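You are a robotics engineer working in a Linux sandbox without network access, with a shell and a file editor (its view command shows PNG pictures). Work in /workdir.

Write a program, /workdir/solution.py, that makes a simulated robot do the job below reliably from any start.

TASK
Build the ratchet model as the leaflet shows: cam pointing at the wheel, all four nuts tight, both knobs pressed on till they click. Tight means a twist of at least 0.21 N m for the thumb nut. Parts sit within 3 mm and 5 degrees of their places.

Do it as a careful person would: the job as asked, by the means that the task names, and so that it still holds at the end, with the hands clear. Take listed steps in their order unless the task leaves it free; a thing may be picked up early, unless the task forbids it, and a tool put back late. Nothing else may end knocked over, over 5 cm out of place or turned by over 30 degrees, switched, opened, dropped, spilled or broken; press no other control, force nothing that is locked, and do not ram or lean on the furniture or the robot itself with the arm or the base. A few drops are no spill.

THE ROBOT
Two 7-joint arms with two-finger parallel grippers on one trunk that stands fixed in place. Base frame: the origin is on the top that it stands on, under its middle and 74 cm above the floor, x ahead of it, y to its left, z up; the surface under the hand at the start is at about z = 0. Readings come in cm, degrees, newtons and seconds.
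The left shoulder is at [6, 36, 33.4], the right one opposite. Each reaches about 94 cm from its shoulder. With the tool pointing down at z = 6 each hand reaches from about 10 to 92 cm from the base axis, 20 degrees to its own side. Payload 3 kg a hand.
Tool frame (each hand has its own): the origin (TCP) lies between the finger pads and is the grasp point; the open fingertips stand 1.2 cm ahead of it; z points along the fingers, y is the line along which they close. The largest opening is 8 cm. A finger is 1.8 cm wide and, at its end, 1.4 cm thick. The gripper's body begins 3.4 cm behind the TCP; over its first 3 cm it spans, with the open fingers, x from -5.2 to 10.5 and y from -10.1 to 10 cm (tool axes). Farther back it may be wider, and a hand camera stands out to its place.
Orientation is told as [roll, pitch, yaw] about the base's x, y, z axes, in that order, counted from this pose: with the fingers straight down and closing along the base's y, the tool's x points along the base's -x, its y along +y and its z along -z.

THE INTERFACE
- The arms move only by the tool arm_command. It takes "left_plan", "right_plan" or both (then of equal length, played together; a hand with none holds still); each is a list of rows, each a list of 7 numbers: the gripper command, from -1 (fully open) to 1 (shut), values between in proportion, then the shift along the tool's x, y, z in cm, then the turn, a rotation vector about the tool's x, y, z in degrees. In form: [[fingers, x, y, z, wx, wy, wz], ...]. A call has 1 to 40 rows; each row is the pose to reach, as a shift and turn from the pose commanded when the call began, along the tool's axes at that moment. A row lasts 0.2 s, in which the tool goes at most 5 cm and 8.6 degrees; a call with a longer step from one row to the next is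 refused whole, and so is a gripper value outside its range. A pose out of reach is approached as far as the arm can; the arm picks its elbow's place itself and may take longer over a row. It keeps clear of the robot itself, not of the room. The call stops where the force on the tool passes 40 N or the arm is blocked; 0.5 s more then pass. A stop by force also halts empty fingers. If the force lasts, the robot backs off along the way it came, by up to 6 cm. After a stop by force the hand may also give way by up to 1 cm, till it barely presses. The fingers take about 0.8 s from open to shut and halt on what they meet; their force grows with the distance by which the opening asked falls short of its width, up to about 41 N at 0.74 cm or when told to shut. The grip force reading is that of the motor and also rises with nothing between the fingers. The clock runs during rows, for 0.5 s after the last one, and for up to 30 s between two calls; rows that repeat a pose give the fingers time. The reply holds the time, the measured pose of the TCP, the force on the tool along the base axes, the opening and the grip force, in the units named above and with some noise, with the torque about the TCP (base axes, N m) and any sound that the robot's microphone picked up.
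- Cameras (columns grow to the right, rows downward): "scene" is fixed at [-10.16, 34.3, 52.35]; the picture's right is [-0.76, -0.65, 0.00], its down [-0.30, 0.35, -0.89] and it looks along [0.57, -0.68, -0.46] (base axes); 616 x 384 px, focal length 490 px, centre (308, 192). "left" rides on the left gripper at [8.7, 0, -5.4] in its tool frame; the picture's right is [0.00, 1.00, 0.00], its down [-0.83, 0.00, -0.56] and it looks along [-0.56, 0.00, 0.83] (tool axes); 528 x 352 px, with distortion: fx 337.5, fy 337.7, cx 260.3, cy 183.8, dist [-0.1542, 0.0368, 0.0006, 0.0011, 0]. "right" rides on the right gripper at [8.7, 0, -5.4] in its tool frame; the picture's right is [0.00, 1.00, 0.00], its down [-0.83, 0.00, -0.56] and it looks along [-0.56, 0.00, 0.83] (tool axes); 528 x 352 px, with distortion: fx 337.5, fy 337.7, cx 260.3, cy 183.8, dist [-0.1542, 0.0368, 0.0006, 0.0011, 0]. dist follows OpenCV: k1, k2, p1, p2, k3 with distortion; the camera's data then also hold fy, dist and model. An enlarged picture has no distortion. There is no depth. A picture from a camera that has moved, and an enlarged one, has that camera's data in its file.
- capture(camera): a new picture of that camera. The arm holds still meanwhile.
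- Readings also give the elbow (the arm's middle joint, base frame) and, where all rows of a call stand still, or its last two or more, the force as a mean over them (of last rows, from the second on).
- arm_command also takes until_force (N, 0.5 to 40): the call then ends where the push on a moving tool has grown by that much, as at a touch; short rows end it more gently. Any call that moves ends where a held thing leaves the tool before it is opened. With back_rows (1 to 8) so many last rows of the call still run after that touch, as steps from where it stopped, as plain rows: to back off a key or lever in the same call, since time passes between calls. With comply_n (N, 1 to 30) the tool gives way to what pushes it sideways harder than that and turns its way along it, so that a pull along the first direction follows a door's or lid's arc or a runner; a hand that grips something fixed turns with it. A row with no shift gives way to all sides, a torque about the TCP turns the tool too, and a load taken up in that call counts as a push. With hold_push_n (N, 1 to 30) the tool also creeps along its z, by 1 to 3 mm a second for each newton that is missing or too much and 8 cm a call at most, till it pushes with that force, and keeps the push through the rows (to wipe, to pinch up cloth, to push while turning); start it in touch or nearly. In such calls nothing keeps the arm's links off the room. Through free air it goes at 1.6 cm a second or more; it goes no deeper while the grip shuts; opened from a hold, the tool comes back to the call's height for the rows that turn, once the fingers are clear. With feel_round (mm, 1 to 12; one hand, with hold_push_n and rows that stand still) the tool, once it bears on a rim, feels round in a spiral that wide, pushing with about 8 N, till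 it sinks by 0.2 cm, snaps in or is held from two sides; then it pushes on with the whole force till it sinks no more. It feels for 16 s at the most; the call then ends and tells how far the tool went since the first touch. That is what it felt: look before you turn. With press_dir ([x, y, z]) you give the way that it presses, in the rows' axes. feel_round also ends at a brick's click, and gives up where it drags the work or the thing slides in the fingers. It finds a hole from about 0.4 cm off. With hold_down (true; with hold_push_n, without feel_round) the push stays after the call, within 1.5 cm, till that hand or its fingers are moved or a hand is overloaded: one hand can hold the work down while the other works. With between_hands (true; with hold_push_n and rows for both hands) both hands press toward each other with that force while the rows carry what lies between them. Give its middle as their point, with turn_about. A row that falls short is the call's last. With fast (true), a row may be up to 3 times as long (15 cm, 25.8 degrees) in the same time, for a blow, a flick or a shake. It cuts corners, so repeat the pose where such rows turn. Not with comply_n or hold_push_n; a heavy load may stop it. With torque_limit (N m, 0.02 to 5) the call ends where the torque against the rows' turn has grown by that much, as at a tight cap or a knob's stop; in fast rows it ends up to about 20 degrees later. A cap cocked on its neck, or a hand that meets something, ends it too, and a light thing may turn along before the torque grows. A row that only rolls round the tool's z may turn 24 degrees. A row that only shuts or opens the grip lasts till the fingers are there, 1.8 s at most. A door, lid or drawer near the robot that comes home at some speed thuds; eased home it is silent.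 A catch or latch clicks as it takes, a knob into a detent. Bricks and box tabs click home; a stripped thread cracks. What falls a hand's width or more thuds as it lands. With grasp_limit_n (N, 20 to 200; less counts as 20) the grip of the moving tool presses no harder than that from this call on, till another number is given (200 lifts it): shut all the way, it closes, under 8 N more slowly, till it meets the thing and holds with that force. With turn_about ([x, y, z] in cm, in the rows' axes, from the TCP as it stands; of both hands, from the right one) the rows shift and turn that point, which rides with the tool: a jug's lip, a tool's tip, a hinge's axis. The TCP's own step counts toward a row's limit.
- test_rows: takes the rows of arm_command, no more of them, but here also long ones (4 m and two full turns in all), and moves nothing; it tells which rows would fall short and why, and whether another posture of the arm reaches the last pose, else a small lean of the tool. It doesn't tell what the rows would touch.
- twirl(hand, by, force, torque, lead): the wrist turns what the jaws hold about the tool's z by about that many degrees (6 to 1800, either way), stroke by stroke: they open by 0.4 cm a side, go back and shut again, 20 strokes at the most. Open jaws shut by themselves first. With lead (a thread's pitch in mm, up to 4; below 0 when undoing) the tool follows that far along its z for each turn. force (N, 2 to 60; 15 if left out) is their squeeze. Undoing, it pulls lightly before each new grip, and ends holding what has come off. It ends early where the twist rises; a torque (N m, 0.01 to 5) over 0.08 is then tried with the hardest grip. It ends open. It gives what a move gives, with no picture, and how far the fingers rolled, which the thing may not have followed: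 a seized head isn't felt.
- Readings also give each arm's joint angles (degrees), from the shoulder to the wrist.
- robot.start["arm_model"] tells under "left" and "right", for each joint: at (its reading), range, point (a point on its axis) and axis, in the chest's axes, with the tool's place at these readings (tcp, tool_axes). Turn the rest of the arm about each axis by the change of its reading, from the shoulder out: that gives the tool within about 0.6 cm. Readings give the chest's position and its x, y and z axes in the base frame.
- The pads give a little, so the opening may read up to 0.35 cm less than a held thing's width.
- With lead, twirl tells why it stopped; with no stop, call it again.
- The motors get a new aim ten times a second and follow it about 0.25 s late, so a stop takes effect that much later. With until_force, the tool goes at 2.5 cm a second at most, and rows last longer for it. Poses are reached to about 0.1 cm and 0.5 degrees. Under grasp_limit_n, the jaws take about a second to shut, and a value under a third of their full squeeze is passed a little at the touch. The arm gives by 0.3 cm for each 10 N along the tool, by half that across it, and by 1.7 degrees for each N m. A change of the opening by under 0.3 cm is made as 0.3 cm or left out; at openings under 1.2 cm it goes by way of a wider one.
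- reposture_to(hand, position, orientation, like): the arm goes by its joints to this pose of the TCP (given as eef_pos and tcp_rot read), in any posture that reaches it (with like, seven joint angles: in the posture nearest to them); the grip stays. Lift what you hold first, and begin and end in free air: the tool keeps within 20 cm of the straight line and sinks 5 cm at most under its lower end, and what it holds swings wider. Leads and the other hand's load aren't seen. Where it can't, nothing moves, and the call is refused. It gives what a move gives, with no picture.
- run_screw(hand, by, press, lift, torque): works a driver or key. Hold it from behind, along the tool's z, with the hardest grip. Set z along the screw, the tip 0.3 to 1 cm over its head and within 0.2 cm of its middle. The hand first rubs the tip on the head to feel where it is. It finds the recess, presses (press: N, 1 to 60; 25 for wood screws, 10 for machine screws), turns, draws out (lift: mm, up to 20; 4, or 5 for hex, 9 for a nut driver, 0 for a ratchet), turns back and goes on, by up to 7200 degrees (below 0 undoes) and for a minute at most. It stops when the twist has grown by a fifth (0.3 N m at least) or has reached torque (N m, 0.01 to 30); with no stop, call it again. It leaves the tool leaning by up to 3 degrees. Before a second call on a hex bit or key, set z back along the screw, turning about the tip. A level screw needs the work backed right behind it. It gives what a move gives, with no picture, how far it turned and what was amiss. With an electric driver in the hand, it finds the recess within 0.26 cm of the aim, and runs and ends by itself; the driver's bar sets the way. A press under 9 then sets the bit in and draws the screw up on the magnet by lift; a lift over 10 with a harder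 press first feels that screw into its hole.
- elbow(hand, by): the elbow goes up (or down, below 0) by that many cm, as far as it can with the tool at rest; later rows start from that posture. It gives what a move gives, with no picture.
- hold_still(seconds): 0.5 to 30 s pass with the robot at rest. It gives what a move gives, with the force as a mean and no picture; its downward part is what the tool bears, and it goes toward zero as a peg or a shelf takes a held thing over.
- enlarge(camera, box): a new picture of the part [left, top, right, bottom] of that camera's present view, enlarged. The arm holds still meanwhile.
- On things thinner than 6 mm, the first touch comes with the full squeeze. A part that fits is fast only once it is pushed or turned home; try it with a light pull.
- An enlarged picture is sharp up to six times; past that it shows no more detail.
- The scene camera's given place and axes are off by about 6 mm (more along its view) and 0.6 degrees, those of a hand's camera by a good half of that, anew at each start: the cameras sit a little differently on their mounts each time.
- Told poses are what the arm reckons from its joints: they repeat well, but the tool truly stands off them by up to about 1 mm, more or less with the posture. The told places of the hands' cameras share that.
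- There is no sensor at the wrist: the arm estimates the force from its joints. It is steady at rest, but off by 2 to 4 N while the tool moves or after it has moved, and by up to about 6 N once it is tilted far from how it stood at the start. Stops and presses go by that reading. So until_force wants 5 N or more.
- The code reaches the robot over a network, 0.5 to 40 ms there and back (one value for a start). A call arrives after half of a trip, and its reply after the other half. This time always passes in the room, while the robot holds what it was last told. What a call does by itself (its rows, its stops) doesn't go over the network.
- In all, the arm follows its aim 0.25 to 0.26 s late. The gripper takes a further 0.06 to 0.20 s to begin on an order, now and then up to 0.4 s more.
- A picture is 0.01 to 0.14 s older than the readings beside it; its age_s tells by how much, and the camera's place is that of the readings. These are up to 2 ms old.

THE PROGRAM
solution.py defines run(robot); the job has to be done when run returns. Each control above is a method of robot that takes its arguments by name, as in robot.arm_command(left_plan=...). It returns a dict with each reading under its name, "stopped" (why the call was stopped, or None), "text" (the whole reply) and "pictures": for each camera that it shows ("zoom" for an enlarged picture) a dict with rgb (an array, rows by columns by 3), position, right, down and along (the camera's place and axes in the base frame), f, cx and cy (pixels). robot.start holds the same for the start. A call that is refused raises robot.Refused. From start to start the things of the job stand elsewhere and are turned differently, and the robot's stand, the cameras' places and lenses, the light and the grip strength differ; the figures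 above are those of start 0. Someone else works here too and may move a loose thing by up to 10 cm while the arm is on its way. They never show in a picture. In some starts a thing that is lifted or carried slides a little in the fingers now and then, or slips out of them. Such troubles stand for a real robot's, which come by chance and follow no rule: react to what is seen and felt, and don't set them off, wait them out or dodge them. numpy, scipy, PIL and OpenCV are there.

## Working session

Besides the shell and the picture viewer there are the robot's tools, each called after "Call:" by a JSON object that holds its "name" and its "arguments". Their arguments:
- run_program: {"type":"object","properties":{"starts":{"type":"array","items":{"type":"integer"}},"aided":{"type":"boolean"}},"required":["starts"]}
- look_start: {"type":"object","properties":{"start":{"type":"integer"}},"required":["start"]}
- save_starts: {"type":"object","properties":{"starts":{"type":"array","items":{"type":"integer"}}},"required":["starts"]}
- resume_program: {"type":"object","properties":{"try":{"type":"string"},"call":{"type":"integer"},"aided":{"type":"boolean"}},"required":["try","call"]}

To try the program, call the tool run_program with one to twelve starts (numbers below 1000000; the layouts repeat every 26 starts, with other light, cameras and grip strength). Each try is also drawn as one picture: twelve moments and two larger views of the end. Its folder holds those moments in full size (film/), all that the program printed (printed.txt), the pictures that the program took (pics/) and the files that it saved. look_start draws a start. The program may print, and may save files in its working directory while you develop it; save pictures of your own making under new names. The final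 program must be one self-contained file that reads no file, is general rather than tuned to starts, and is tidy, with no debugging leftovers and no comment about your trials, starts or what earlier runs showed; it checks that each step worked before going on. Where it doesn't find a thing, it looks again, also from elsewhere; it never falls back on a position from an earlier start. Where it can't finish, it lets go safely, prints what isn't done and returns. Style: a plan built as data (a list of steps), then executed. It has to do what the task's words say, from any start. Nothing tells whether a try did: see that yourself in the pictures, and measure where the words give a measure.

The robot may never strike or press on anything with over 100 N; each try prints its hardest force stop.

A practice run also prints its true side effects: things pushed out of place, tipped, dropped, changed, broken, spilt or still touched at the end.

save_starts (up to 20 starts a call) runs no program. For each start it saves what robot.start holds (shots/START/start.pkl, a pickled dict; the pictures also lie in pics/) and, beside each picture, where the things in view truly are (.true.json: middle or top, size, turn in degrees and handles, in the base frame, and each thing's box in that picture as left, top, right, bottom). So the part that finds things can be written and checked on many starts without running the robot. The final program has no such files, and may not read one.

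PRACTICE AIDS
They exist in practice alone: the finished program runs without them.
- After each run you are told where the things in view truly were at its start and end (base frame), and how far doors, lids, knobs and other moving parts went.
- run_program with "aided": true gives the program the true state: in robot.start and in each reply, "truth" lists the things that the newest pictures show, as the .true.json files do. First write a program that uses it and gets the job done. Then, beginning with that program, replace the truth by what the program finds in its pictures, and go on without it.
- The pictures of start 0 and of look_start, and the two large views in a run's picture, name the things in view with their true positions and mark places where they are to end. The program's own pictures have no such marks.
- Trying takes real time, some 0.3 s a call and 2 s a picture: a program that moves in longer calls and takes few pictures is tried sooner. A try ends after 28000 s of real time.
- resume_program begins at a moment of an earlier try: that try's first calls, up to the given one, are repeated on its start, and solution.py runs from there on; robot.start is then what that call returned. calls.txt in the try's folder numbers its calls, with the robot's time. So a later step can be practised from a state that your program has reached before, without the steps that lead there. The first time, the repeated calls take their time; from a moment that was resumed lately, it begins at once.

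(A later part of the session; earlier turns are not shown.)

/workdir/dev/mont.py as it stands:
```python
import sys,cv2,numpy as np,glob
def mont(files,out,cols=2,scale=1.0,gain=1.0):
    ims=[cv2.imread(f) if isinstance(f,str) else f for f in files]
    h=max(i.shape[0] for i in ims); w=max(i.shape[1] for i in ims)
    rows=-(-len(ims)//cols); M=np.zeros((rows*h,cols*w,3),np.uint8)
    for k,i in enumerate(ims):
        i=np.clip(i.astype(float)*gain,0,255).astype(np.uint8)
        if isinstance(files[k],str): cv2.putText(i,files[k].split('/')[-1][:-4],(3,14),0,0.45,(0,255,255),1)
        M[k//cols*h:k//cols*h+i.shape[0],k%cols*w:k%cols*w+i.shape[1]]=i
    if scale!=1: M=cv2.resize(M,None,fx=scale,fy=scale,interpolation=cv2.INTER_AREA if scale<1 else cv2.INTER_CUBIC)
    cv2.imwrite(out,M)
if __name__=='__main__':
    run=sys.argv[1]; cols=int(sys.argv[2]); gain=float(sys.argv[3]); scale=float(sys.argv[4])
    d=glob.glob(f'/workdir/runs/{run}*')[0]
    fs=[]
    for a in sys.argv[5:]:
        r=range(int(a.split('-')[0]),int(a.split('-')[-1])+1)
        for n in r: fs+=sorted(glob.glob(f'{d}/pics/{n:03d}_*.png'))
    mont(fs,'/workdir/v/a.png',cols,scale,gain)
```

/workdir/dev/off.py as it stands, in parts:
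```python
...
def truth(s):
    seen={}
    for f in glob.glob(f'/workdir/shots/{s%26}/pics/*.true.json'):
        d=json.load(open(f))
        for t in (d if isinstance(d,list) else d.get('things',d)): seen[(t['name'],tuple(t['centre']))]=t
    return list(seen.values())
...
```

```bash
cd /workdir; cat src/5_views.py src/6_fitting.py
```

```text
# ---------------------------------------------------------------- the hand cameras

LENS = pose((8.66, 0, -5.35), np.array([[0, 1, 0], [-0.8268, 0, -0.5625], [-0.5625, 0, 0.8268]]).T)

TINTS = {    # hue (degrees) and saturation of the parts' colours, with the table taken as grey
    "cream": (-15, 55, 0.075, 0.26), "bronze": (-3, 38, 0.24, 0.85), "yellow": (10, 48, 0.85, 9),
    "green": (60, 140, 0.2, 9), "red": (-42, -8, 0.55, 9), "purple": (-105, -46, 0.22, 9)}


class View:
    """An undistorted picture and the place it was taken from."""

    def __init__(self, picture, camera):
        arm = camera.arm
        self.camera, self.tool, self.opening = camera, arm.tool, arm.width
        self.joints, self.other_joints = arm.joints, arm.other.joints
        self.rgb = np.asarray(picture["rgb"])
        self.size = np.array(self.rgb.shape[1::-1])
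        self.focal, self.middle = picture["f"], np.array([picture["cx"], picture["cy"]]) - 0.5

    @property
    def frame(self):
        return self.tool @ LENS @ screw(self.camera.mount)

    def project(self, points, frame=None):
        local = carry(inverse(self.frame if frame is None else frame), points)
        return local[..., :2] / np.maximum(local[..., 2:], 0.1) * self.focal + self.middle

    def on_level(self, pixels, height):
        frame, pixels = self.frame, np.asarray(pixels, float)
        rays = np.concatenate([(pixels - self.middle) / self.focal, np.ones_like(pixels[..., :1])], -1) @ frame[:3, :3].T
        return frame[:3, 3] + rays * (height - frame[2, 3]) / rays[..., 2:]

    def aimed_at(self):
        """Where the camera's axis meets the table."""
        return self.on_level(self.middle, 0)

    def holds(self, pixels, border=0):
        return ((pixels >= border) & (pixels <= self.size - 1 - border)).all(-1)

    @cached_property
    def smooth(self):
        return cv2.GaussianBlur(self.rgb.astype(np.float32), (0, 0), 1.0)

    @cached_property
    def tones(self):
        """Brightness and two colour differences, all as logarithms."""
        return np.log(self.smooth + 4) @ np.float32([[0.333, 0.707, -0.408], [0.333, 0, 0.816], [0.333, -0.707, -0.408]])

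    def evidence(self, colour):
        """How much each pixel speaks for a part of that colour."""
        if colour in ("steel", "black"):
            return self.tones[..., 0] * (1 if colour == "steel" else -1)
        warm, green = np.moveaxis(self.tones[..., 1:] - self.camera.tint, -1, 0)
        hue, saturation = np.degrees(np.arctan2(green, warm)), np.hypot(warm, green)
        first, last, least, most = TINTS[colour]
        return np.float32((hue > first) & (hue < last) & (saturation > least) & (saturation < most))

    @cached_property
    def unblocked(self):
        """1 where the robot itself is not in the picture."""
        mask, frame, arm = np.ones(self.size[::-1], np.float32), self.frame, self.camera.arm
        for prism in hand_prisms(self.opening)[:6]:
            fill(mask, self.project(carry(self.tool, prism.corners() * (1.1, 1, 1))), 0)
        centres = np.vstack([MAST[:, :3], arm.other.chain.balls(self.other_joints),
                             arm.chain.balls(self.joints)[BALL_LINK < 5]])
        radii = np.r_[MAST[:, 3], BALLS[:, 3], BALLS[BALL_LINK < 5, 3]]
        rim = disc(1, 0, 0).corners([0])
        for centre, radius in zip(centres, radii):
            if carry(inverse(frame), centre)[2] > radius:
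                facing = Rotation.align_vectors([centre - frame[:3, 3]], [(0, 0, 1)])[0].as_matrix()
                fill(mask, self.project(carry(pose(centre, facing), rim * radius)), 0)
        return mask


def flatten(views, image_of, points):
    """What the views show at a grid of points: the values, and where there are any."""
    total, count = 0, 0
    for view in views:
        across, down = np.float32(np.moveaxis(view.project(points), -1, 0))
        seen = cv2.remap(view.unblocked, across, down, cv2.INTER_NEAREST)
        values = cv2.remap(image_of(view), across, down, cv2.INTER_LINEAR, borderMode=cv2.BORDER_REPLICATE)
        total, count = total + (values.T * seen.T).T, count + seen
    return (total.T / np.maximum(count, 1).T).T, count > 0


def grid(corner, cell, cells, level):
    x, y = np.meshgrid(*(start + cell * np.arange(count) for start, count in zip(corner, cells)), indexing="ij")
    return np.stack([x, y, np.full_like(x, level)], -1)


class Camera:
    """The camera on one hand, with the error of its mounting as far as it has been measured."""

    def __init__(self, arm):
        self.arm, self.mount, self.calibrated, self.tint = arm, np.zeros(6), False, None
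        self.data = arm.robot.start["pictures"][arm.side]
        self.size = np.array(self.data["rgb"].shape[1::-1])

    def cut(self, box):
        reply = self.arm.robot.enlarge(camera=self.arm.side, box=[int(edge) for edge in box])
        return View(reply["pictures"]["zoom"], self)

    def wide(self):
        return self.cut([0, 0, *self.size])

    def quarters(self):
        half = self.size * 0.52
        return [self.cut(np.r_[corner, corner + half]) for corner in itertools.product(*zip((0, 0), self.size - half))]

    def close(self, point, radius):
        """An enlargement that shows a ball of that radius round a point."""
        local = carry(inverse(self.arm.tool @ LENS @ screw(self.mount)), point)
        ray, depth = local[:2] / max(local[2], 1), max(local[2], 1)
        k1, k2 = self.data.get("dist", [0, 0])[:2]
        spread = min(ray @ ray, 1)
        middle = (self.data["cx"], self.data["cy"]) + self.data["f"] * ray * (1 + k1 * spread + k2 * spread ** 2)
        half = self.size * np.clip(self.data["f"] * radius / depth / self.size[1], 1 / 12, 1 / 2)
        middle = np.clip(middle, half, self.size - half)
        return self.cut(np.r_[middle - half, middle + half])

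    def aim(self, eye, target):
        """Take the camera to a place from which it looks at a point."""
        along = np.subtract(target, eye) / length(np.subtract(target, eye))
        level = Rotation.align_vectors([along], [(0, 0, -1)])[0].as_matrix() @ FINGERS_DOWN
        self.arm.go([pose(eye, level @ turn("z", roll)) @ inverse(LENS) for roll in range(0, 360, 15)])


# ---------------------------------------------------------------- measuring a part by its edges

ON_TABLE = (1.0, 1.0, 0.03, 0, 0, 10)    # how far a pose may be off: shifts, then turns


def edge_points(kind, eye):
    """Points on a part's edges as seen from a place, all in its own frame: points, directions, shades."""
    rows = []
    for prism in (prism for prism in kind.prisms if prism.drawn):
        middle = prism.outline.mean(0)
        if prism.radius:
            angles = np.linspace(0, 2 * np.pi, int(16 + 28 * prism.radius), endpoint=False)
            spokes = np.c_[np.cos(angles), np.sin(angles)]
            rim = np.c_[middle + prism.radius * spokes, -spokes[:, 1], spokes[:, 0]]
            towards = eye[:2] - middle
            half = np.arccos(min(prism.radius / length(towards), 1))
            sides = np.arctan2(towards[1], towards[0]) + np.array([half, -half])
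            uprights = middle + prism.radius * np.c_[np.cos(sides), np.sin(sides)]
        else:
            uprights = prism.outline
            rim = np.array([(*(a + share * (b - a)), *((b - a) / length(b - a)))
                            for a, b in zip(prism.outline, np.roll(prism.outline, -1, axis=0))
                            for share in np.linspace(0, 1, min(int(length(b - a) / 0.15) + 3, 70))[1:-1]])
        flat = prism.low == prism.high
        rows += [(x, y, prism.low, dx, dy, 0, prism.shade, 0.15 if flat else 0.01) for x, y, dx, dy in rim]
        rows += [(x - dy * prism.chamfer, y + dx * prism.chamfer, prism.high, dx, dy, 0, 0, 0.01 if prism.chamfer else -0.01)
                 for x, y, dx, dy in rim if not flat]
        rows += [(x, y, z, 0, 0, 1, 0, 0) for z in np.arange(prism.low + 0.2, prism.high - 0.1, 0.15) for x, y in uprights]
    rows = np.array(rows)
    shown = ~hidden(rows[:, :3] + rows[:, 7:] * (0, 0, 1), eye, kind.prisms, -0.04)
    return rows[shown, :3], rows[shown, 3:6], rows[shown, 6]


def hidden(points, eye, prisms, margin):
    """Which points cannot be seen from a place because of the prisms, grown by a margin."""
    result, rays = np.zeros(len(points), bool), eye - points
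    for prism in (prism for prism in prisms if prism.high > prism.low and not prism.clear):
        sides = np.roll(prism.outline, -1, axis=0) - prism.outline
        normals = np.c_[sides[:, 1], -sides[:, 0], 0 * sides[:, 0]] / length(sides)[:, None]
        limits = np.r_[(normals[:, :2] * prism.outline).sum(1) + margin, prism.high + max(margin, 0), -prism.low]
        normals = np.vstack([normals, (0, 0, 1), (0, 0, -1)])
        speeds = rays @ normals.T + 1e-12
        crossings = (limits - points @ normals.T) / speeds
        result |= np.where(speeds < 0, crossings, 0).max(1).clip(0) < np.where(speeds > 0, crossings, 1).min(1).clip(None, 1)
    return result


@dataclass
class Edges:
    """Edges found in one view near those of the drawing."""
    view: View
    points: np.ndarray
    pixels: np.ndarray
    normals: np.ndarray
    scales: np.ndarray     # cm per pixel
    strong: np.ndarray
    share: float           # of the drawing's edges that the view can show

    def misses(self, frame, camera_frame=None):
        offsets = self.view.project(carry(frame, self.points), camera_frame) - self.pixels
        return (offsets * self.normals).sum(1) * self.scales


def find_edges(view, kind, frame, others, reach):
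    eye = view.frame[:3, 3]
    points, directions, shades = edge_points(kind, carry(inverse(frame), eye))
    places = carry(frame, points)
    pixels = view.project(places)
    shown = view.holds(pixels, 4) & (ndimage.map_coordinates(view.unblocked, pixels.T[::-1], order=0) > 0)
    for other in others:
        if length(other.frame[:2, 3] - frame[:2, 3]) < 20:
            back = inverse(other.frame)
            shown &= ~hidden(carry(back, places + (0, 0, 0.2)), carry(back, eye), other.kind.prisms, 0.15)
    along = view.project(carry(frame, points + 0.01 * directions)) - pixels
    scales = length(places - eye) / view.focal
    shown &= length(along) * scales > 0.002
    points, pixels, along, scales, shades = (rows[shown] for rows in (points, pixels, along, scales, shades))
    along = along / length(along)[:, None]
    normals = np.c_[along[:, 1], -along[:, 0]]    # they point into a figure that is seen from above
    width = max(reach / scales.mean(), 3) if len(points) else 3
    steps = np.arange(-width - 1.5, width + 1.6, 0.5)
    samples = (pixels[:, None, None] + steps[:, None, None] * normals[:, None, None]
               + np.linspace(-3, 3, 4)[:, None] * along[:, None, None])
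    profiles = np.stack([ndimage.map_coordinates(view.smooth[..., k], [samples[..., 1], samples[..., 0]], order=1,
                                                 mode="nearest").mean(-1) for k in range(3)], -1)
    slopes = profiles[:, 6:] - profiles[:, :-6]
    strength = np.where(shades[:, None] == 0, length(slopes), shades[:, None] * slopes.sum(-1) / np.sqrt(3))
    strength = strength / (profiles.mean((1, 2))[:, None] + 20)
    steps, rows = steps[3:-3], np.arange(len(points))
    peaks = (strength[:, 1:-1] >= strength[:, :-2]) & (strength[:, 1:-1] > strength[:, 2:])
    best = (peaks * np.sqrt(strength[:, 1:-1].clip(0)) * np.exp(-(steps[1:-1] / width) ** 2)).argmax(1) + 1
    before, top, after = (strength[rows, best + k] for k in (-1, 0, 1))
    offsets = steps[best] + (0.25 * (before - after) / np.minimum(before - 2 * top + after, -1e-9)).clip(-0.5, 0.5)
    return Edges(view, points, pixels + offsets[:, None] * normals, normals, scales,
                 peaks[rows, best - 1] & (top > 0.06), shown.mean())


@dataclass
class Match:
    kind: Kind
    frame: np.ndarray
    support: float    # the share of the visible edges that were found where the drawing has them
    shown: float
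    score: float = 0.0


def refine(kind, frame, views, others=(), slack=ON_TABLE, reaches=(0.4, 0.2, 0.1), mount_slack=np.zeros(6)):
    """Fit a part's pose, and if wanted the camera's mounting, to the edges in some views."""
    camera, slack = views[0].camera, np.r_[slack, mount_slack]
    free, first_mount, state = np.flatnonzero(slack), camera.mount.copy(), np.zeros(12)

    def placed(values):
        return pose(frame[:3, 3]) @ screw(values[:6]) @ pose(axes=frame[:3, :3])

    def misses(values):
        lens = LENS @ screw(first_mount + values[6:])
        return np.concatenate([edges.misses(placed(values), edges.view.tool @ lens) for edges in found])

    for reach in reaches:
        found = [find_edges(view, kind, placed(state), others, reach) for view in views]
        strong, scales = (np.concatenate([getattr(edges, name) for edges in found]) for name in ("strong", "scales"))
        if strong.sum() < 12:
            return Match(kind, frame, 0.0, 0.0)
        noise = np.hypot(0.015, 0.5 * scales)
        for softness in (reach, reach / 2, reach / 4, reach / 4):
            errors = misses(state)
            jacobian = np.stack([misses(state + 1e-3 * np.eye(12)[k]) - errors for k in free], 1) / 1e-3
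            weights = strong / (1 + (errors / np.hypot(softness, noise)) ** 2) ** 2 / noise ** 2
            weights = weights * min(1, 60 * len(views) / strong.sum())
            normal = jacobian.T @ (jacobian * weights[:, None]) + np.diag(slack[free] ** -2.0)
            state[free] -= np.linalg.solve(normal, jacobian.T @ (weights * errors) + state[free] / slack[free] ** 2)
        camera.mount = first_mount + state[6:]
    support = (strong & (np.abs(misses(state)) < np.hypot(0.05, 1.2 * scales))).mean()
    return Match(kind, placed(state), support, max(edges.share for edges in found))


# ---------------------------------------------------------------- finding a part by its colour and outline

def sketch(kind, yaw, slant, cell, half):
    """How a part shows in the evidence at its level, seen along a slant (cm aside per cm of height)."""
    image = np.zeros((2 * half + 1,) * 2, np.float32)
    side, top, hole = {"steel": (0, 1, -0.7), "black": (1, 0.6, 1)}.get(kind.colour, (1, 1, 0))

    def pixels(points):
        points = carry(upright(0, 0, 0, yaw), points)
        return ((points[:, :2] - (points[:, 2:] - kind.level) * slant) / cell + half)[:, ::-1]
    for prism in kind.prisms:
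        if prism.own or (prism.drawn and prism.high > prism.low):
            fill(image, pixels(prism.corners()), side * prism.own)
            fill(image, pixels(prism.corners([prism.high])), top * prism.own)
        elif prism.shade < 0:
            fill(image, pixels(prism.corners()), hole)
    return cv2.GaussianBlur(image, (0, 0), 0.8)


def likely_places(kind, views, centre, radius, close=True):
    """Poses near a point at which the views look like the part, best first, each with its likeness."""
    cell = (0.08 if close else 0.2) * (2.5 if kind is BASE else 1)
    eye = views[0].frame[:3, 3]
    slant = (eye[:2] - centre[:2]) / (eye[2] - kind.level) * close
    half = int((kind.reach + 0.6 + 1.2 * length(slant) + (kind is BASE)) / cell)
    steps = int(radius / cell)
    points = grid(centre[:2] - (half + steps) * cell, cell, (2 * (half + steps) + 1,) * 2, kind.level)
    evidence, seen = flatten(views, lambda view: view.evidence(kind.colour), points)
    if not seen.any():
        return []
    evidence = np.float32(np.where(seen, evidence, np.median(evidence[seen])))
    evidence += 0.04 * np.float32(np.indices(seen.shape).sum(0) % 2)
    yaws = range(0, 180 if kind.sign or kind is COVER else 360, 6 if close or kind is BASE else 20) if kind.closing else [0]
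    sketches = [sketch(kind, yaw, slant, cell, half) for yaw in yaws]
    scores = np.array([cv2.matchTemplate(evidence, image, cv2.TM_CCOEFF_NORMED) for image in sketches])
    best, places = scores.max(0) * seen[half:-half, half:-half], []
    for i, j in np.argwhere((best == ndimage.maximum_filter(best, int(2.5 / cell))) & (best > 0.45)):
        which = scores[:, i, j].argmax()
        contrast = best[i, j] * evidence[i:i + 2 * half + 1, j:j + 2 * half + 1].std() / sketches[which].std()
        if contrast > (0.08 if kind.colour == "steel" else 0.4):
            places.append((best[i, j], upright(*points[i + half, j + half, :2], 0, yaws[which])))
    return sorted(places, key=lambda place: -place[0])


def sign_strength(kind, frame, views):
    if not kind.sign:
        return 0.0
    colour, points = kind.sign
    values, seen = flatten(views, lambda view: view.evidence(colour), carry(frame, points)[None])
    return (values * seen).mean()


def recognise(kind, views, centre, radius, others):
    """The best match for this kind among what the views show near a point, or None."""
    matches = []
    for likeness, frame in likely_places(kind, views, centre, radius)[:2]:
        for half_turn in (0, 180) if kind.sign or kind is COVER else (0,):
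            match = refine(kind, frame @ upright(0, 0, 0, half_turn), views, others, reaches=(0.6, 0.3, 0.15, 0.1))
            match.score = match.support + likeness + 2 * sign_strength(kind, match.frame, views)
            matches.append(match)
    return max(matches, key=lambda match: match.score, default=None)
```

```bash
cd /workdir; cat src/7_scene.py src/8_job.py
```

```text
# ---------------------------------------------------------------- the survey of the table

MAP = grid(CORNER, CELL, CELLS, 0)
WORK_WIDTH = 90.0    # the stretch of table, from the side wall on, that is searched


def table_masks(views):
    """From one place: where bare table shows on the map, where something warmer does, and what shows at all."""
    tones, seen = flatten(views, lambda view: view.tones, MAP)
    tones = cv2.GaussianBlur(np.float32(tones), (0, 0), 1.3)
    warm, green = np.moveaxis(tones[..., 1:] - views[0].camera.tint, -1, 0)
    even = np.hypot(*np.gradient(tones[..., 0])) < 0.035
    plain = np.uint8(seen & even & (warm > -0.08) & (warm < 0.05) & (np.abs(green) < 0.045))
    labels, count = ndimage.label(cv2.morphologyEx(plain, cv2.MORPH_OPEN, np.ones((4, 4))))
    large = np.flatnonzero(np.bincount(labels.ravel())[1:] * CELL ** 2 > 80) + 1
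    return np.isin(labels, large), seen & (warm > 0.1), seen


def bulky(mask):
    """The parts of a mask that are wider than any loose part."""
    return grown(1 - grown(np.uint8(~mask), 6), 6)


def side_wall(bare, warm):
    """The straight line at which the table gives way to the wall on the robot's right."""
    along, best = np.arange(0, 70, 1.0), (0, None)
    for yaw in np.arange(-8, 8.1, 0.5):
        normal, run = turn("z", yaw)[:2, 1], turn("z", yaw)[:2, 0]
        offsets = np.arange(-96, -44, CELL)
        line = offsets[:, None, None] * normal + along[:, None] * run

        def band(mask, distances):
            return np.mean([at_cells(mask, line + distance * normal) for distance in distances], 0)
        scores = (band(bare, (1.5, 2.5, 3.5)) * band(warm, (-0.25, -1, -3)) * (1 - band(warm, (0.25, 0.75)))).sum(1)
        best = max(best, (scores.max(), (normal, offsets[scores.argmax()] + 0.3)), key=lambda pair: pair[0])
    return best[1] if best[0] > 12 else None


class Scene:
    """What is known about the table, and the looking that keeps it up to date."""

    def __init__(self, room):
        self.room, self.stations, self.sightings = room, [], []

    def things(self, kind):
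        return [thing for thing in self.room.things if thing.kind is kind]

    def others(self, thing):
        return [other for other in self.room.things if other is not thing]

    def look_from(self, camera, eye, target):
        camera.aim(eye, target)
        views = camera.quarters()
        if camera.tint is None:
            tones, seen = flatten(views, lambda view: view.tones, grid((14, -46), 0.5, (70, 90), 0))
            colours = tones[seen][:, 1:]
            camera.tint = np.median(colours, 0)
            for reach in (0.1, 0.05, 0.03):
                camera.tint = np.median(colours[length(colours - camera.tint) < reach], 0)
        self.stations.append(views)
        return views

    def chart(self):
        """Draw the walls and the fixed things into the room from all survey pictures."""
        bare, warm, seen = (np.any(masks, 0) for masks in zip(*map(table_masks, self.stations)))
        wall = side_wall(bare, warm & ~bare)
        if wall is None:
            return False
        normal, offset = wall
        ahead = np.array([normal[1], -normal[0]])
        beside, before = MAP[..., :2] @ normal - offset, MAP[..., :2] @ ahead
        depth = max(np.percentile(before[bare & (beside > 1) & (beside < 20)], 99.5), 68)
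        self.room.walls = [wall, (-ahead, -depth)]
        free = bare | self.footprints() | (beside < 4) | (before > depth + 1) | (before < 14)
        free |= ~seen & (before < 40) & (beside < 70)
        cores = bulky(~free) | np.any([bulky(seen & ~bare & ~self.footprints() & (beside > 4))
                                       for bare, _, seen in map(table_masks, self.stations)], 0)
        fixed = grown(1 - grown(np.uint8(free), 1.5), 1.5) & grown(cores, 3)
        fixed = np.maximum.accumulate(fixed, axis=0)    # what lies behind a fixed thing may be overhung by it
        inside = ndimage.distance_transform_edt(fixed) * CELL
        self.room.fixtures = np.float32(np.where(fixed, np.minimum(3 + 5 * inside, TALLEST), 0))
        return True

    def footprints(self):
        mask = np.zeros(CELLS, np.uint8)
        for thing in self.room.things:
            for prism in thing.kind.prisms:
                mask |= outline_mask(thing, prism)[0]
        return grown(mask, 1.5) > 0

    def explained(self, view, point, without=None):
        """Whether a point lies, in a view, on a thing that is already known."""
        pixel, margin = view.project(point), 0.5 * view.focal / length(point - view.frame[:3, 3])
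        return any(cv2.pointPolygonTest(cv2.convexHull(np.float32(view.project(carry(thing.frame, prism.corners())))),
                                        tuple(map(float, pixel)), True) > -margin
                   for thing in self.others(without) for prism in thing.kind.prisms)

    def identify(self, camera, views, kind, frame, without=None):
        """Enlarge a likely place and tell which part of that colour stands there."""
        middle = carry(frame, kind.middle)
        views = [camera.close(middle, 7 if kind in (BASE, COVER) else kind.reach + 2.5)] + views * (kind in (BASE, COVER))
        matches = [recognise(rival, views, middle, 2 + length(rival.middle[:2]), self.others(without))
                   for rival in KINDS if rival.colour == kind.colour]
        best = max(filter(None, matches), key=lambda match: match.score, default=None)
        if DEBUG: DEBUG('identify', views, kind, frame, matches)
        return best if best and best.support > 0.55 and best.shown > 0.55 else None

    def candidates(self, views, blocked, kind, without=None):
        fixed = 1 - grown(1 - bulky(blocked & ~self.footprints()), 1.5)
        normal, offset = self.room.walls[0]
        for _, frame in likely_places(kind, views, views[0].aimed_at(), views[0].frame[2, 3], close=False):
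            middle = carry(frame, kind.middle)
            in_area = 0 < middle[0] < 72 and 0 < middle[:2] @ normal - offset < WORK_WIDTH
            if in_area and (kind is BASE or not at_cells(fixed, middle)) and not self.explained(views[0], middle, without):
                yield frame

    def scan(self, camera, views):
        """Add the parts that the views show and that are not known yet."""
        bare, _, seen = table_masks(views)
        for kind in (kind for kind in KINDS if not self.sure_of(kind)):
            for frame in itertools.islice(self.candidates(views, seen & ~bare, kind), kind.count + 2):
                if self.sure_of(kind):
                    break
                match = self.identify(camera, views, kind, frame)
                if match and not self.explained(views[0], carry(match.frame, match.kind.middle)):
                    thing = Thing(match.kind, match.frame, match.support)
                    self.sightings.append((thing, views[0], views[0].project(carry(thing.frame, thing.kind.middle))))
                    self.room.things.append(thing)
                    for doubtful in sorted(self.things(match.kind), key=lambda thing: -thing.support)[match.kind.count:]:
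                        self.room.things.remove(doubtful)

    def sure_of(self, kind):
        return sum(thing.support > 0.7 for thing in self.things(kind)) >= kind.count

    def calibrate(self, camera):
        """Measure how the camera sits on its hand, from pictures of the base taken all round."""
        base, views = self.things(BASE)[0], []
        for yaw, height in zip(range(-135, 180, 45), itertools.cycle((14, 22))):
            back = (height + 4) * np.tan(np.radians(32)) - LENS[0, 3]
            try:
                camera.arm.go([upright(*base.frame[:2, 3], height, yaw + spare) @ pose((-back, 0, 0), FINGERS_DOWN)
                               for spare in (0, 15, -15)])
                views.append(camera.wide())
            except Trouble:
                continue
        if len(views) < 3:
            raise Trouble("too few views of the base")
        match = refine(BASE, base.frame, views, self.others(base), (1, 1, 0.03, 0, 0, 5), (1.2, 0.7, 0.4, 0.2, 0.1),
                       mount_slack=np.full(6, 0.4))
        if DEBUG: DEBUG('calibrate', views, BASE, base.frame, [match])
        if match.support < 0.7:
            camera.mount = np.zeros(6)
            raise Trouble("the base is not where it was")
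        for thing, view, pixel in self.sightings:
            shift = view.on_level(pixel, thing.kind.level) - carry(thing.frame, thing.kind.middle)
            thing.frame = pose(shift) @ thing.frame
        base.frame, camera.calibrated, self.sightings = match.frame, True, []

    def missing(self):
        return [kind.name for kind in KINDS if len(self.things(kind)) < kind.count]


# ---------------------------------------------------------------- taking and placing

CARRY_HEIGHT = 10.5    # of a part's underside above its place: clear of the studs and shafts
LEANS = (0, 12, -12, 24, 36, 48)
IN_HAND = (0.15, 0.15, 0.05, 0, 0, 2)


@dataclass
class Approach:
    """A pose at which the hand works, and the posture above it from which the arm goes straight down."""
    tool: np.ndarray
    hover: np.ndarray
    opening: float
    cost: float


def grip_for(kind, yaw, lean):
    """The tool's pose in a part's frame: leaning about the closing line, with the fingertips at their height."""
    depth = FINGERTIP * np.cos(np.radians(lean)) + 0.9 * abs(np.sin(np.radians(lean)))
    return upright(0, 0, kind.tips + depth, yaw) @ pose(axes=turn("y", lean) @ FINGERS_DOWN)


def turned_round(kind, frame):
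    """The poses that are as good as this one for a part of this kind."""
    return [frame] if kind.closing else [frame @ upright(0, 0, 0, yaw) for yaw in range(0, 360, 15)]


class Planner:
    """Finds ways for a hand to come down on a pose."""

    def __init__(self, room, without):
        heights = room.heights(without)
        self.room, self.near, self.wide = room, grown(heights, 0.25), grown(heights, 0.9)

    def hand_cost(self, tool, opening):
        """0 where the hand has room, more where it is cramped, None where it does not fit."""
        points = carry(tool, hand_points(opening))
        wall = self.room.to_walls(points).min()
        if wall < 0.7 or (points[:, 2] - at_cells(self.near, points)).min() < 0.15:
            return None
        return 10.0 * (wall < 2) + 10.0 * ((points[:, 2] - at_cells(self.wide, points)).min() < 0.15)

    def approaches(self, arm, tools, openings, lift):
        """Ways to reach any of some (tool pose, cost) pairs, cheapest first."""
        options = []
        for tool, cost in tools:
            fits = [(extra + 4 * rank, opening) for rank, opening in enumerate(openings)
                    if (extra := self.hand_cost(tool, opening)) is not None]
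            joints = arm.chain.postures(tool) if fits else []
            if len(joints):
                gaps = arm.gap(joints, working=True, other=arm.other.rest)
                costs = np.where(gaps > 0.8, arm.awkwardness(joints, gaps), np.inf)
                options += [(cost + min(fits)[0] + costs[k], tool, joints[k], min(fits)[1])
                            for k in np.argsort(costs)[:12:4] if costs[k] < np.inf]
        for cost, tool, joints, opening in sorted(options, key=lambda option: option[0]):
            path = arm.chain.follow(joints, raised(tool, lift))
            if (path is not None and arm.gap(path, working=True, other=arm.other.rest).min() > 0.6
                    and arm.gap(path[-1], other=arm.other.rest) > 0.6):
                yield Approach(tool, path[-1], opening, cost)


def pick_openings(kind):
    return [min(kind.width + spare, OPEN) for spare in (1.6, 0.8)]


def place_openings(kind):
    return [kind.width + 0.7]


class Builder:
    """Carries out the steps of the plan."""

    def __init__(self, robot):
        self.room = Room()
        self.scene = Scene(self.room)
        self.arms = [Arm(robot, side, self.room) for side in ("right", "left")]
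        self.arms[0].other, self.arms[1].other = self.arms[::-1]
        for arm in self.arms:
            arm.camera = Camera(arm)

    @property
    def base(self):
        return self.scene.things(BASE)[0]

    def clear_up(self):
        """Take both hands from wherever they start to their resting places, high over the table."""
        balls = np.vstack([arm.chain.balls(arm.joints) for arm in self.arms])
        radii = np.tile(BALLS[:, 3], 2) + WALL_TRIM + 1
        near_walls = [(np.array([0.0, 1.0]), -52.0), (np.array([-1.0, 0.0]), -72.0)]
        self.room.walls = [(normal, min(offset, (balls[:, :2] @ normal - radii).min())) for normal, offset in near_walls]
        for arm in self.arms[::-1]:
            if arm.tool[2, 3] < TALLEST + 6:
                arm.move(raised(arm.tool, TALLEST + 6 - arm.tool[2, 3]), until_force=15)
            arm.travel(arm.rest)
        self.room.walls = near_walls

    def survey(self):
        self.clear_up()
        scene, camera = self.scene, self.arms[0].camera
        views = scene.look_from(camera, (34, -36, 52), (36, -46, 0))
        self.room.walls[0] = side_wall(*table_masks(views)[:2])
        scene.scan(camera, views)
        wall = self.room.walls[0][1]
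        for x, y, target_x, target_y in ((32, 42, 34, 40), (34, 70, 36, 70), (22, 55, 14, 55), (26, 18, 18, 14),
                                         (52, 15, 56, 11)):
            try:
                scene.scan(camera, scene.look_from(camera, (x, wall + y, 48), (target_x, wall + target_y, 0)))
            except Trouble:
                continue
        scene.chart()
        self.room.update()
        scene.calibrate(camera)
        scene.chart()
        self.room.update()
        print("missing", scene.missing(), camera.mount.round(2))

    def use(self, arm):
        """Make an arm the working one."""
        arm.other.travel(arm.other.rest)
        if not arm.camera.calibrated:
            self.scene.look_from(arm.camera, (34, -8, 50), (34, -12, 0))
            self.scene.calibrate(arm.camera)

    def choose_grasp(self, thing, goal):
        """Ways to take a thing such that the same hold can put it at a goal, best first."""
        kind = thing.kind
        self.room.update([thing])
        planner = Planner(self.room, [thing])
        for arm, lean in sorted(itertools.product(self.arms, LEANS), key=lambda pair: abs(pair[1]) + 20 * (pair[0].side == "left")):
            found = []
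            for yaw in kind.closing or (0,):
                grip = grip_for(kind, yaw, lean)
                takes = list(itertools.islice(planner.approaches(
                    arm, [(frame @ grip, 0) for frame in turned_round(kind, thing.frame)], pick_openings(kind), CARRY_HEIGHT), 4))
                put = next(planner.approaches(arm, [(frame @ grip, 0) for frame in turned_round(kind, goal)],
                                              place_openings(kind), CARRY_HEIGHT - goal[2, 3]), None) if takes else None
                found += [(take.cost + put.cost + 40 * (yaw == 0 and len(kind.closing) == 2), take) for take in takes if put]
            for _, take in sorted(found, key=lambda pair: pair[0]):
                yield arm, take

    def measure(self, arm, thing):
        """Look closely at a loose thing from above and note where it is."""
        kind, middle = thing.kind, carry(thing.frame, thing.kind.middle)
        views = [arm.camera.close(middle, min(kind.reach + 1.2, 6))] + [arm.camera.wide() for _ in range(kind is COVER)]
        match = refine(kind, thing.frame, views, self.scene.others(thing))
        if DEBUG: DEBUG('hover', views, kind, thing.frame, [match])
        if match.support < 0.55:
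            raise Trouble(f"the {kind.name} is not where it was")
        thing.frame = match.frame
        return views

    def take(self, arm, thing, approach):
        kind, grip = thing.kind, inverse(thing.frame) @ approach.tool
        self.use(arm)
        self.room.update()
        arm.travel(approach.hover)
        arm.set_fingers(OPEN)
        views = self.measure(arm, thing)
        if not kind.closing:
            thing.frame = pose(thing.frame[:3, 3], (approach.tool @ inverse(grip))[:3, :3])
        arm.set_fingers(approach.opening)
        arm.move(raised(thing.frame @ grip, CARRY_HEIGHT - 3))
        reply = arm.move(thing.frame @ grip, until_force=10)
        if reply["stopped"]:
            raise Trouble(f"the fingers met something beside the {kind.name}")
        views.append(arm.camera.close(carry(thing.frame, kind.middle), kind.reach + 0.6))
        match = refine(kind, thing.frame, views, self.scene.others(thing), (0.2, 0.2, 0.1, 0, 0, 2), (0.2, 0.1))
        if DEBUG: DEBUG('grasp', views, kind, thing.frame, [match])
        thing.frame = match.frame
        arm.move(thing.frame @ grip)
        arm.set_fingers(0)
        print(" ", kind.name, arm.side, "width", arm.width, "cost %.0f" % approach.cost, "support %.2f" % match.support, "z %.2f" % match.frame[2, 3])
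        if abs(arm.width - kind.width + 0.1) > 0.35:
            raise Trouble(f"the fingers did not close on the {kind.name}")
        arm.load, arm.grip = thing, inverse(arm.tool) @ thing.frame
        arm.move(raised(arm.tool, CARRY_HEIGHT))
        self.room.update([thing])
        self.check_hold(arm)

    def check_hold(self, arm):
        """See how the thing sits in the fingers."""
        thing = arm.load
        views = [arm.camera.close(carry(thing.frame, thing.kind.middle), thing.kind.reach + 0.6)]
        match = refine(thing.kind, thing.frame, views, slack=IN_HAND, reaches=(0.3, 0.15, 0.1))
        if DEBUG: DEBUG('hold', views, thing.kind, thing.frame, [match])
        print("   hold", unscrew(inverse(thing.frame) @ match.frame)[[0, 1, 2, 5]].round(2), "%.2f" % match.support)
        arm.grip, thing.frame = inverse(arm.tool) @ match.frame, match.frame

    def measure_base(self, arm, views):
        base = self.base
        match = refine(BASE, base.frame, views, self.scene.others(base), (0.5, 0.5, 0.08, 0.1, 0.1, 2))
        if DEBUG: DEBUG('base', views, BASE, base.frame, [match])
        print("   base", unscrew(inverse(base.frame) @ match.frame).round(2), "%.2f %.2f" % (match.support, match.shown))
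        if match.support < 0.6:
            raise Trouble("the base is not where it was")
        base.frame = upright(*match.frame[:3, 3], yaw_of(match.frame))
        for thing in self.room.things:
            if thing.seat is not None:
                thing.frame = base.frame @ thing.seat

    def bring(self, arm, step):
        """Carry the held thing to just above what it goes onto; returns its pose on the base when home."""
        thing = arm.load
        seats = turned_round(thing.kind, step.seat)
        planner = Planner(self.room, [thing])
        tools = [(self.base.frame @ seat @ inverse(arm.grip), 0) for seat in seats]
        tools = [(tool, 3 * (tool[:2, 0] @ (self.base.frame[:2, 3] - tool[:2, 3]))) for tool, _ in tools]
        approach = next(planner.approaches(arm, tools, place_openings(thing.kind), CARRY_HEIGHT - step.seat[2, 3]), None)
        seat = inverse(self.base.frame) @ approach.tool @ arm.grip
        arm.travel(approach.hover)
        arm.settle()
        self.check_hold(arm)
        views = [arm.camera.wide()]
        self.measure_base(arm, views)
        arm.move(raised(self.base.frame @ seat, CARRY_HEIGHT - 1.5 - seat[2, 3]) @ inverse(arm.grip))
        arm.move(raised(self.base.frame @ seat, step.entry + 0.7 - seat[2, 3]) @ inverse(arm.grip), until_force=10)
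        self.check_hold(arm)
        views.append(arm.camera.wide())
        self.measure_base(arm, views)
        arm.move(raised(self.base.frame @ seat, step.entry + 0.3 - seat[2, 3]) @ inverse(arm.grip), step=0.3)
        return seat

    def let_go(self, arm, seat):
        thing = arm.load
        arm.load, thing.seat, thing.frame = None, seat, self.base.frame @ seat
        arm.set_fingers(place_openings(thing.kind)[0])
        arm.move(raised(arm.tool, CARRY_HEIGHT + 1 - seat[2, 3]))
        arm.set_fingers(OPEN)
        views = [arm.camera.close(carry(thing.frame, thing.kind.middle), min(thing.kind.reach + 1, 6))]
        self.measure_base(arm, [arm.camera.wide()])
        match = refine(thing.kind, thing.frame, views, self.scene.others(thing), (0.05, 0.05, 0.5, 0, 0, 10))
        if DEBUG: DEBUG('placed', views, thing.kind, thing.frame, [match])
        print("   placed", unscrew(inverse(thing.frame) @ match.frame)[[0, 1, 2, 5]].round(2), "%.2f" % match.support)

    def slide_on(self, arm, step):
        seat = self.bring(arm, step)
        reply = arm.move(raised(self.base.frame @ seat, -0.3) @ inverse(arm.grip), step=0.3, until_force=7)
        print("   down", unscrew(inverse(self.base.frame @ seat) @ arm.load.frame)[:3].round(2), arm.force, reply["stopped"])
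        self.let_go(arm, seat)

    def screw_on(self, arm, step):
        raise Trouble("not yet")

    def press_on(self, arm, step):
        raise Trouble("not yet")

    def build_in(self, step):
        thing = next(thing for thing in self.scene.things(step.kind) if thing.seat is None)
        arm, approach = next(self.choose_grasp(thing, self.base.frame @ step.seat))
        self.take(arm, thing, approach)
        step.method(self, arm, step)


# ---------------------------------------------------------------- the plan

@dataclass
class Step:
    kind: Kind
    seat: np.ndarray    # the part's pose on the base when it is home
    entry: float        # height of the top of what it goes onto
    method: object


STUD_TOP, COVER_TOP = FACE + 5.7, FACE + 4.1
PLAN = [
    Step(BUSH, upright(*MAIN_POST, FACE), FACE + 2.8, Builder.slide_on),
    Step(WHEEL, upright(*MAIN_POST, FACE + 1.0), FACE + 2.8, Builder.slide_on),
    Step(GREEN_PAWL, upright(*PAWL_PINS[0], FACE), FACE + 2.2, Builder.slide_on),
    Step(RED_PAWL, upright(*PAWL_PINS[1], FACE), FACE + 2.2, Builder.slide_on),
    Step(CAM, upright(*CAM_PIN, FACE), FACE + 2.2, Builder.slide_on),
    Step(BLOCK, upright(1.8, 5.2, FACE), FACE + 1.6, Builder.slide_on),
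    Step(BLOCK, upright(1.8, -5.2, FACE, 180), FACE + 1.6, Builder.slide_on),
    *(Step(SPACER, upright(*stud, FACE), STUD_TOP, Builder.slide_on) for stud in STUDS),
    Step(COVER, upright(0, 0, FACE + 3.8), FACE + 6.0, Builder.slide_on),
    *(Step(NUT, upright(*stud, COVER_TOP), STUD_TOP, Builder.screw_on) for stud in STUDS),
    Step(YELLOW_KNOB, upright(*CAM_PIN, COVER_TOP + 0.2), FACE + 5.8, Builder.press_on),
    Step(PURPLE_KNOB, upright(*MAIN_POST, COVER_TOP + 0.2), FACE + 6.0, Builder.press_on),
]
```

```bash
cd /workdir; cat dev/tail_log.py dev/tail_a.py dev/off.py dev/shape.py dev/build.py; ls runs shots v | head -150
```

```text
import pickle,time,traceback
def pack(v):
    return dict(png=cv2.imencode('.png',v.rgb)[1],tool=v.tool,opening=v.opening,joints=v.joints,other=v.other_joints,focal=v.focal,middle=v.middle,side=v.camera.arm.side,mount=v.camera.mount.copy(),tint=v.camera.tint)
LOG=[]; B=None
def DEBUG(tag,views,kind,frame,matches):
    LOG.append(dict(tag=tag,views=[pack(v) for v in (views[:1] if tag=='identify' else views)],kind=kind.name,frame=frame,things=[(t.kind.name,t.frame) for t in B.room.things],matches=[(m.kind.name,m.frame,m.support,m.shown,m.score) for m in matches if m]))
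def state(B):
    return dict(things=[(t.kind.name,t.frame,t.support,t.seat) for t in B.room.things],walls=B.room.walls,fixtures=B.room.fixtures,cams=[(a.camera.mount,a.camera.tint,a.camera.calibrated) for a in B.arms])
def dump():
    pickle.dump([[pack(v) for v in g] for g in B.scene.stations],open('survey.pkl','wb'))
    pickle.dump(dict(log=LOG,**state(B)),open('log.pkl','wb'))
def run(robot):
    global B
    B=Builder(robot); t=time.time()
    try:
        B.survey(); print('%.0fs'%(time.time()-t))
        for step in PLAN[:12]:
            B.build_in(step)
    except Exception: print(traceback.format_exc()[-600:])
    print('%.0fs'%(time.time()-t)); dump()
import sys,time,pickle,glob,json,re; sys.path.insert(0,'/workdir/dev')
from lib import *
from mont import mont
np.set_printoptions(precision=2,suppress=True,linewidth=170)
class Obj: pass
def world(s):
    r=Obj(); r.start=pickle.load(open(f'/workdir/shots/{s%26}/start.pkl','rb')); r.Refused=RuntimeError
    room=Room(); R=Arm(r,'right',room); L=Arm(r,'left',room); R.other,L.other=L,R
    return room,{'right':Camera(R),'left':Camera(L)}
def unpack(d,cams):
    v=View.__new__(View); v.camera=cams[d['side']]; v.tool=d['tool']; v.opening=d['opening']; v.joints=d['joints']; v.other_joints=d['other']
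    v.rgb=cv2.imdecode(d['png'],1); v.size=np.array(v.rgb.shape[1::-1]); v.focal=d['focal']; v.middle=d['middle']
    return v
def survey(s):
    f=sorted(glob.glob(f'/workdir/runs/*_start{s}/survey.pkl'))[-1]
    room,cams=world(s)
    return room,cams,[[unpack(d,cams) for d in g] for g in pickle.load(open(f,'rb'))]
def bgr(v,gain=1): return np.clip(v.rgb[:,:,::-1]*float(gain),0,255).astype('u1').copy()
def truth(s):
    seen={}
    for f in glob.glob(f'/workdir/shots/{s%26}/pics/*.true.json'):
        d=json.load(open(f))
        for t in (d if isinstance(d,list) else d.get('things',d)): seen[(t['name'],tuple(t['centre']))]=t
    return list(seen.values())
def overlay(v,kind,frame,others=(),gain=1.3,k=1,reach=0.1):
    im=bgr(v,gain)
    if k!=1: im=cv2.resize(im,None,fx=k,fy=k,interpolation=cv2.INTER_CUBIC)
    e=find_edges(v,kind,frame,others,reach)
    if len(e.points)==0: return im
    ok=e.strong&(np.abs(e.misses(frame))<np.hypot(.05,1.2*e.scales))
    for (u,w),o in zip((v.project(carry(frame,e.points))+.5)*k-.5,ok): cv2.circle(im,(int(round(u)),int(round(w))),1,(0,255,0) if o else (0,0,255),-1)
    return im
KN={k.name:k for k in KINDS}
def lastrun(s): return sorted(glob.glob(f'/workdir/runs/*_start{s}'))[-1]
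def mapimg(s,D):
    room,cams,G=survey(s); top=0;n=0
    for g in G:
        a,seen=flatten(g,lambda v:v.smooth,MAP); top=top+a*seen[...,None]; n=n+seen
    im=np.clip(top/np.maximum(n,1)[...,None]*1.3,0,255)[...,::-1].astype('u1').copy()
    f=D['fixtures']>0; im[f]=im[f]*0.6+np.array([0,0,90])
    for nrm,o in D['walls']: im[np.abs(MAP[...,:2]@nrm-o)<.2]=(0,255,255)
    for name,fr,*_ in D["things"]:
        for p in KN[name].prisms:
            cv2.polylines(im,[np.int32(cell_of(carry(fr,p.corners([0])))[:,::-1]*16)],True,(255,255,0),1,shift=4)
    return im[::-1,::-1].copy()
def loadlog(s):
    D=pickle.load(open((s if isinstance(s,str) else lastrun(s))+'/log.pkl','rb')); return D
def logviews(l,s=0):
    room,cams=world(s); vs=[unpack(d,cams) for d in l['views']]
    vs[0].camera.mount=l['views'][0]['mount'].copy(); vs[0].camera.tint=l['views'][0]['tint']; return vs
def logover(l,i=-1,gain=1.3):
    vs=logviews(l); m=max(l['matches'],key=lambda m:m[4]) if l['matches'] else (l['kind'],l['frame'],0,0)
    oth=[Thing(KN[n],f) for n,f in l['things'] if not (n==m[0] and apart(f,m[1])<1.5)]
    im=overlay(vs[i],KN[m[0]],m[1],oth,gain); cv2.putText(im,'%s %s %.2f'%(l['tag'],m[0],m[2]),(3,14),0,.5,(0,255,255),1); return im
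import sys; sys.path.insert(0,'/workdir/dev')
from off import *
from dataclasses import replace
def shapefit(kind,make,p,vs,frames,fixed=(),its=3,slack=(.3,.3,.15,0,0,2)):
    p=np.array(p,float); frames=list(frames)
    def score(p):
        k=replace(kind,prisms=make(*p)); out=[]
        for v,f in zip(vs,frames):
            e=find_edges(v,k,f,[],.12); out.append((e.strong*np.exp(-(e.misses(f)/.04)**2)).mean())
        return np.mean(out)
    for it in range(its):
        k=replace(kind,prisms=make(*p)); ms=[refine(k,f,[v],slack=slack,reaches=(.25,.12,.08)) for v,f in zip(vs,frames)]; frames=[m.frame for m in ms]
        for i in range(len(p)):
            if i in fixed: continue
            ds=np.array([-2,-1,0,1,2])*(.04,.02,.01,.01)[it]; sc=[score(p+d*np.eye(len(p))[i]) for d in ds]; p[i]+=ds[np.argmax(sc)]
    print(kind.name,p,'score %.2f'%score(p),'sup',np.array([m.support for m in ms]),'z',np.array([f[2,3] for f in frames]))
    return replace(kind,prisms=make(*p)),frames
import sys,glob
# usage: build.py [extra tail file]; without: the final program
src=''.join(open(f).read() for f in sorted(glob.glob('/workdir/src/[0-9]*.py')))
open('/workdir/dev/lib.py','w').write(src+'DEBUG=None\n')
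for t in sys.argv[1:]: src+='\n\n'+open(t).read()
open('/workdir/solution.py','w').write(src)
runs:
002_start1
004_start0
005_start0
006_start7
007_start7
008_start7
009_start7
010_start18
010_start2
010_start7
011_start0
011_start5
012_start0
012_start2
012_start5
013_start7
014_start7

shots:
0
1
10
11
12
13
14
15
16
17
18
19
2
20
21
22
23
24
25
3
4
5
6
7
8
9

v:
a.png
b.png
scenes_a.png
scenes_b.png
```

```bash
cd /workdir; ls runs/014_start7 runs/013_start7 | head -40; cat runs/014_start7/printed.txt | head -30; tail -8 runs/013_start7/calls.txt | cut -c1-400; python3 - <<'E'
import sys; sys.path.insert(0,'dev')
from off import *
for t in truth(7): print(t)
E
```

```text
runs/013_start7:
calls.txt
film
film.png
log.pkl
pics
printed.txt
solution.py
survey.pkl

runs/014_start7:
calls.txt
film
film.png
printed.txt
solution.py
/workdir/runs/014_start7 True ['stopped', 'text', 'clock', 'left_eef_pos', 'left_tcp_rot', 'left_ft_force', 'left_mean force', 'left_torque', 'left_grip_width', 'left_finger_force', 'left_joint angles', 'left_elbow', 'right_eef_pos', 'right_tcp_rot', 'right_ft_force', 'right_mean force', 'right_torque', 'right_grip_width', 'right_finger_force', 'right_joint angles', 'right_elbow', "right joints allow a turn about the tool's z of", 'chest position', 'chest axes', 'pictures', 'arm_model']
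right hand would fall short: row 1, 2, 3, 4, 5, 6, 7, 8, 9, 10 (row 1: the arm would meet the robot's body; short by 0.4 cm and 0.0 degrees; no clear posture reaches the last pose from here; it does with the tool turned by [-22.0, 20.0, -4.0] degrees about the base axes)
clock: 80.5
left_eef_pos: [16.47, 75.09, 56.38]
left_tcp_rot: [0.0, 0.2, 29.9]
left_ft_force: [-0.5, 0.9, -1.2]
left_torque: [-0.15, 0.03, 0.01]
left_grip_width: 8.0
left_finger_force: 0.1
left_joint angles: [-73.7, -24.9, -0.9, 109.9, -0.5, 95.2, -44.6]
left_elbow: [4.22, 30.5, 65.5]
right_eef_pos: [19.95, -26.08, 11.41]
right_tcp_rot: [0.1, 11.9, 91.6]
right_ft_force: [0.2, 1.0, 0.8]
right_torque: [0.08, -0.27, -0.02]
right_grip_width: 7.96
right_finger_force: 0.1
right_joint angles: [28.1, 2.5, 24.9, 161.9, 161.0, -26.5, -200.8]
right_elbow: [12.21, -28.81, 64.6]
right hand out of reach, approached as far as the arm can: row 1 (row 1: the arm would meet the robot's body; short by 0.7 cm and 0.0 degrees)
right joints allow a turn about the tool's z of: [150.0, 0.0]
chest position: [-0.01, 0.01, 33.4]
chest axes: [[1.0, 0.0, 0.0], [0.0, 1.0, 0.0], [0.0, 0.0, 1.0]]
clock: 81.2
left_eef_pos: [16.48, 75.09, 56.37]
left_tcp_rot: [0.0, 0.2, 29.9]
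left_ft_force: [-0.5, 0.9, -1.2]
left_torque: [-0.16, 0.03, 0.01]
left_grip_width: 8.0
left_finger_force: 0.1
97 77.5 s arm_command
98 77.5 s enlarge
99 79.1 s arm_command
100 79.9 s arm_command
101 80.6 s arm_command
102 80.7 s enlarge
103 81.5 s arm_command
104 82.8 s arm_command
{'name': 'ratchet model base', 'centre': [30.5, -10.0, 3.7], 'size': [21.0, 15.0, 7.3], 'yaw': -91.0, 'tilt': 0, 'foot_top_z': [0.0, 7.3]}
{'name': 'wide bronze bush', 'centre': [20.0, -26.0, 0.5], 'size': [2.6, 2.6, 1.0], 'yaw': 1.0, 'tilt': 0, 'foot_top_z': [0.0, 1.0]}
{'name': 'toothed ratchet wheel', 'centre': [18.9, 9.6, 2.5], 'size': [8.4, 8.4, 5.0], 'yaw': -116.0, 'tilt': 0, 'foot_top_z': [0.0, 5.0]}
{'name': 'green model pawl', 'centre': [32.1, -34.5, 1.1], 'size': [6.4, 2.0, 2.2], 'yaw': -17.0, 'tilt': 0, 'foot_top_z': [0.0, 2.2]}
{'name': 'red model pawl', 'centre': [49.4, -37.2, 1.1], 'size': [6.4, 2.0, 2.2], 'yaw': -95.0, 'tilt': 0, 'foot_top_z': [0.0, 2.2], 'box': [-14, 4, 27, 27]}
{'name': 'yellow selector cam', 'centre': [27.6, 26.4, 2.9], 'size': [3.7, 2.6, 5.8], 'yaw': -44.0, 'tilt': 0, 'foot_top_z': [0.0, 5.8]}
{'name': 'black spring block', 'centre': [17.6, -3.6, 1.1], 'size': [3.0, 2.2, 2.2], 'yaw': -136.0, 'tilt': 0, 'foot_top_z': [0.0, 2.2]}
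{'name': 'black spring block', 'centre': [11.6, -15.3, 1.1], 'size': [3.0, 2.2, 2.2], 'yaw': 71.0, 'tilt': 0, 'foot_top_z': [0.0, 2.2]}
{'name': 'cover spacer', 'centre': [39.8, -40.1, 1.9], 'size': [1.8, 1.8, 3.8], 'yaw': -46.0, 'tilt': 0, 'foot_top_z': [0.0, 3.8]}
{'name': 'cover spacer', 'centre': [42.2, -20.1, 1.9], 'size': [1.8, 1.8, 3.8], 'yaw': -131.0, 'tilt': 0, 'foot_top_z': [0.0, 3.8]}
{'name': 'cover spacer', 'centre': [43.3, -9.1, 1.9], 'size': [1.8, 1.8, 3.8], 'yaw': -157.0, 'tilt': 0, 'foot_top_z': [0.0, 3.8]}
{'name': 'cover spacer', 'centre': [26.8, -25.6, 1.9], 'size': [1.8, 1.8, 3.8], 'yaw': -16.0, 'tilt': 0, 'foot_top_z': [0.0, 3.8]}
{'name': 'clear model cover', 'centre': [43.0, 14.5, 1.2], 'size': [20.6, 14.6, 2.3], 'yaw': -94.0, 'tilt': 0, 'foot_top_z': [0.0, 2.3], 'box': [351, -14, 533, 30]}
{'name': 'thumb nut', 'centre': [43.9, -30.0, 0.8], 'size': [2.8, 2.8, 1.5], 'yaw': -27.0, 'tilt': 0, 'foot_top_z': [0.0, 1.5]}
{'name': 'thumb nut', 'centre': [24.8, -34.6, 0.8], 'size': [2.8, 2.8, 1.5], 'yaw': -146.0, 'tilt': 0, 'foot_top_z': [0.0, 1.5]}
{'name': 'thumb nut', 'centre': [36.3, -27.6, 0.8], 'size': [2.8, 2.8, 1.5], 'yaw': 66.0, 'tilt': 0, 'foot_top_z': [0.0, 1.5]}
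```

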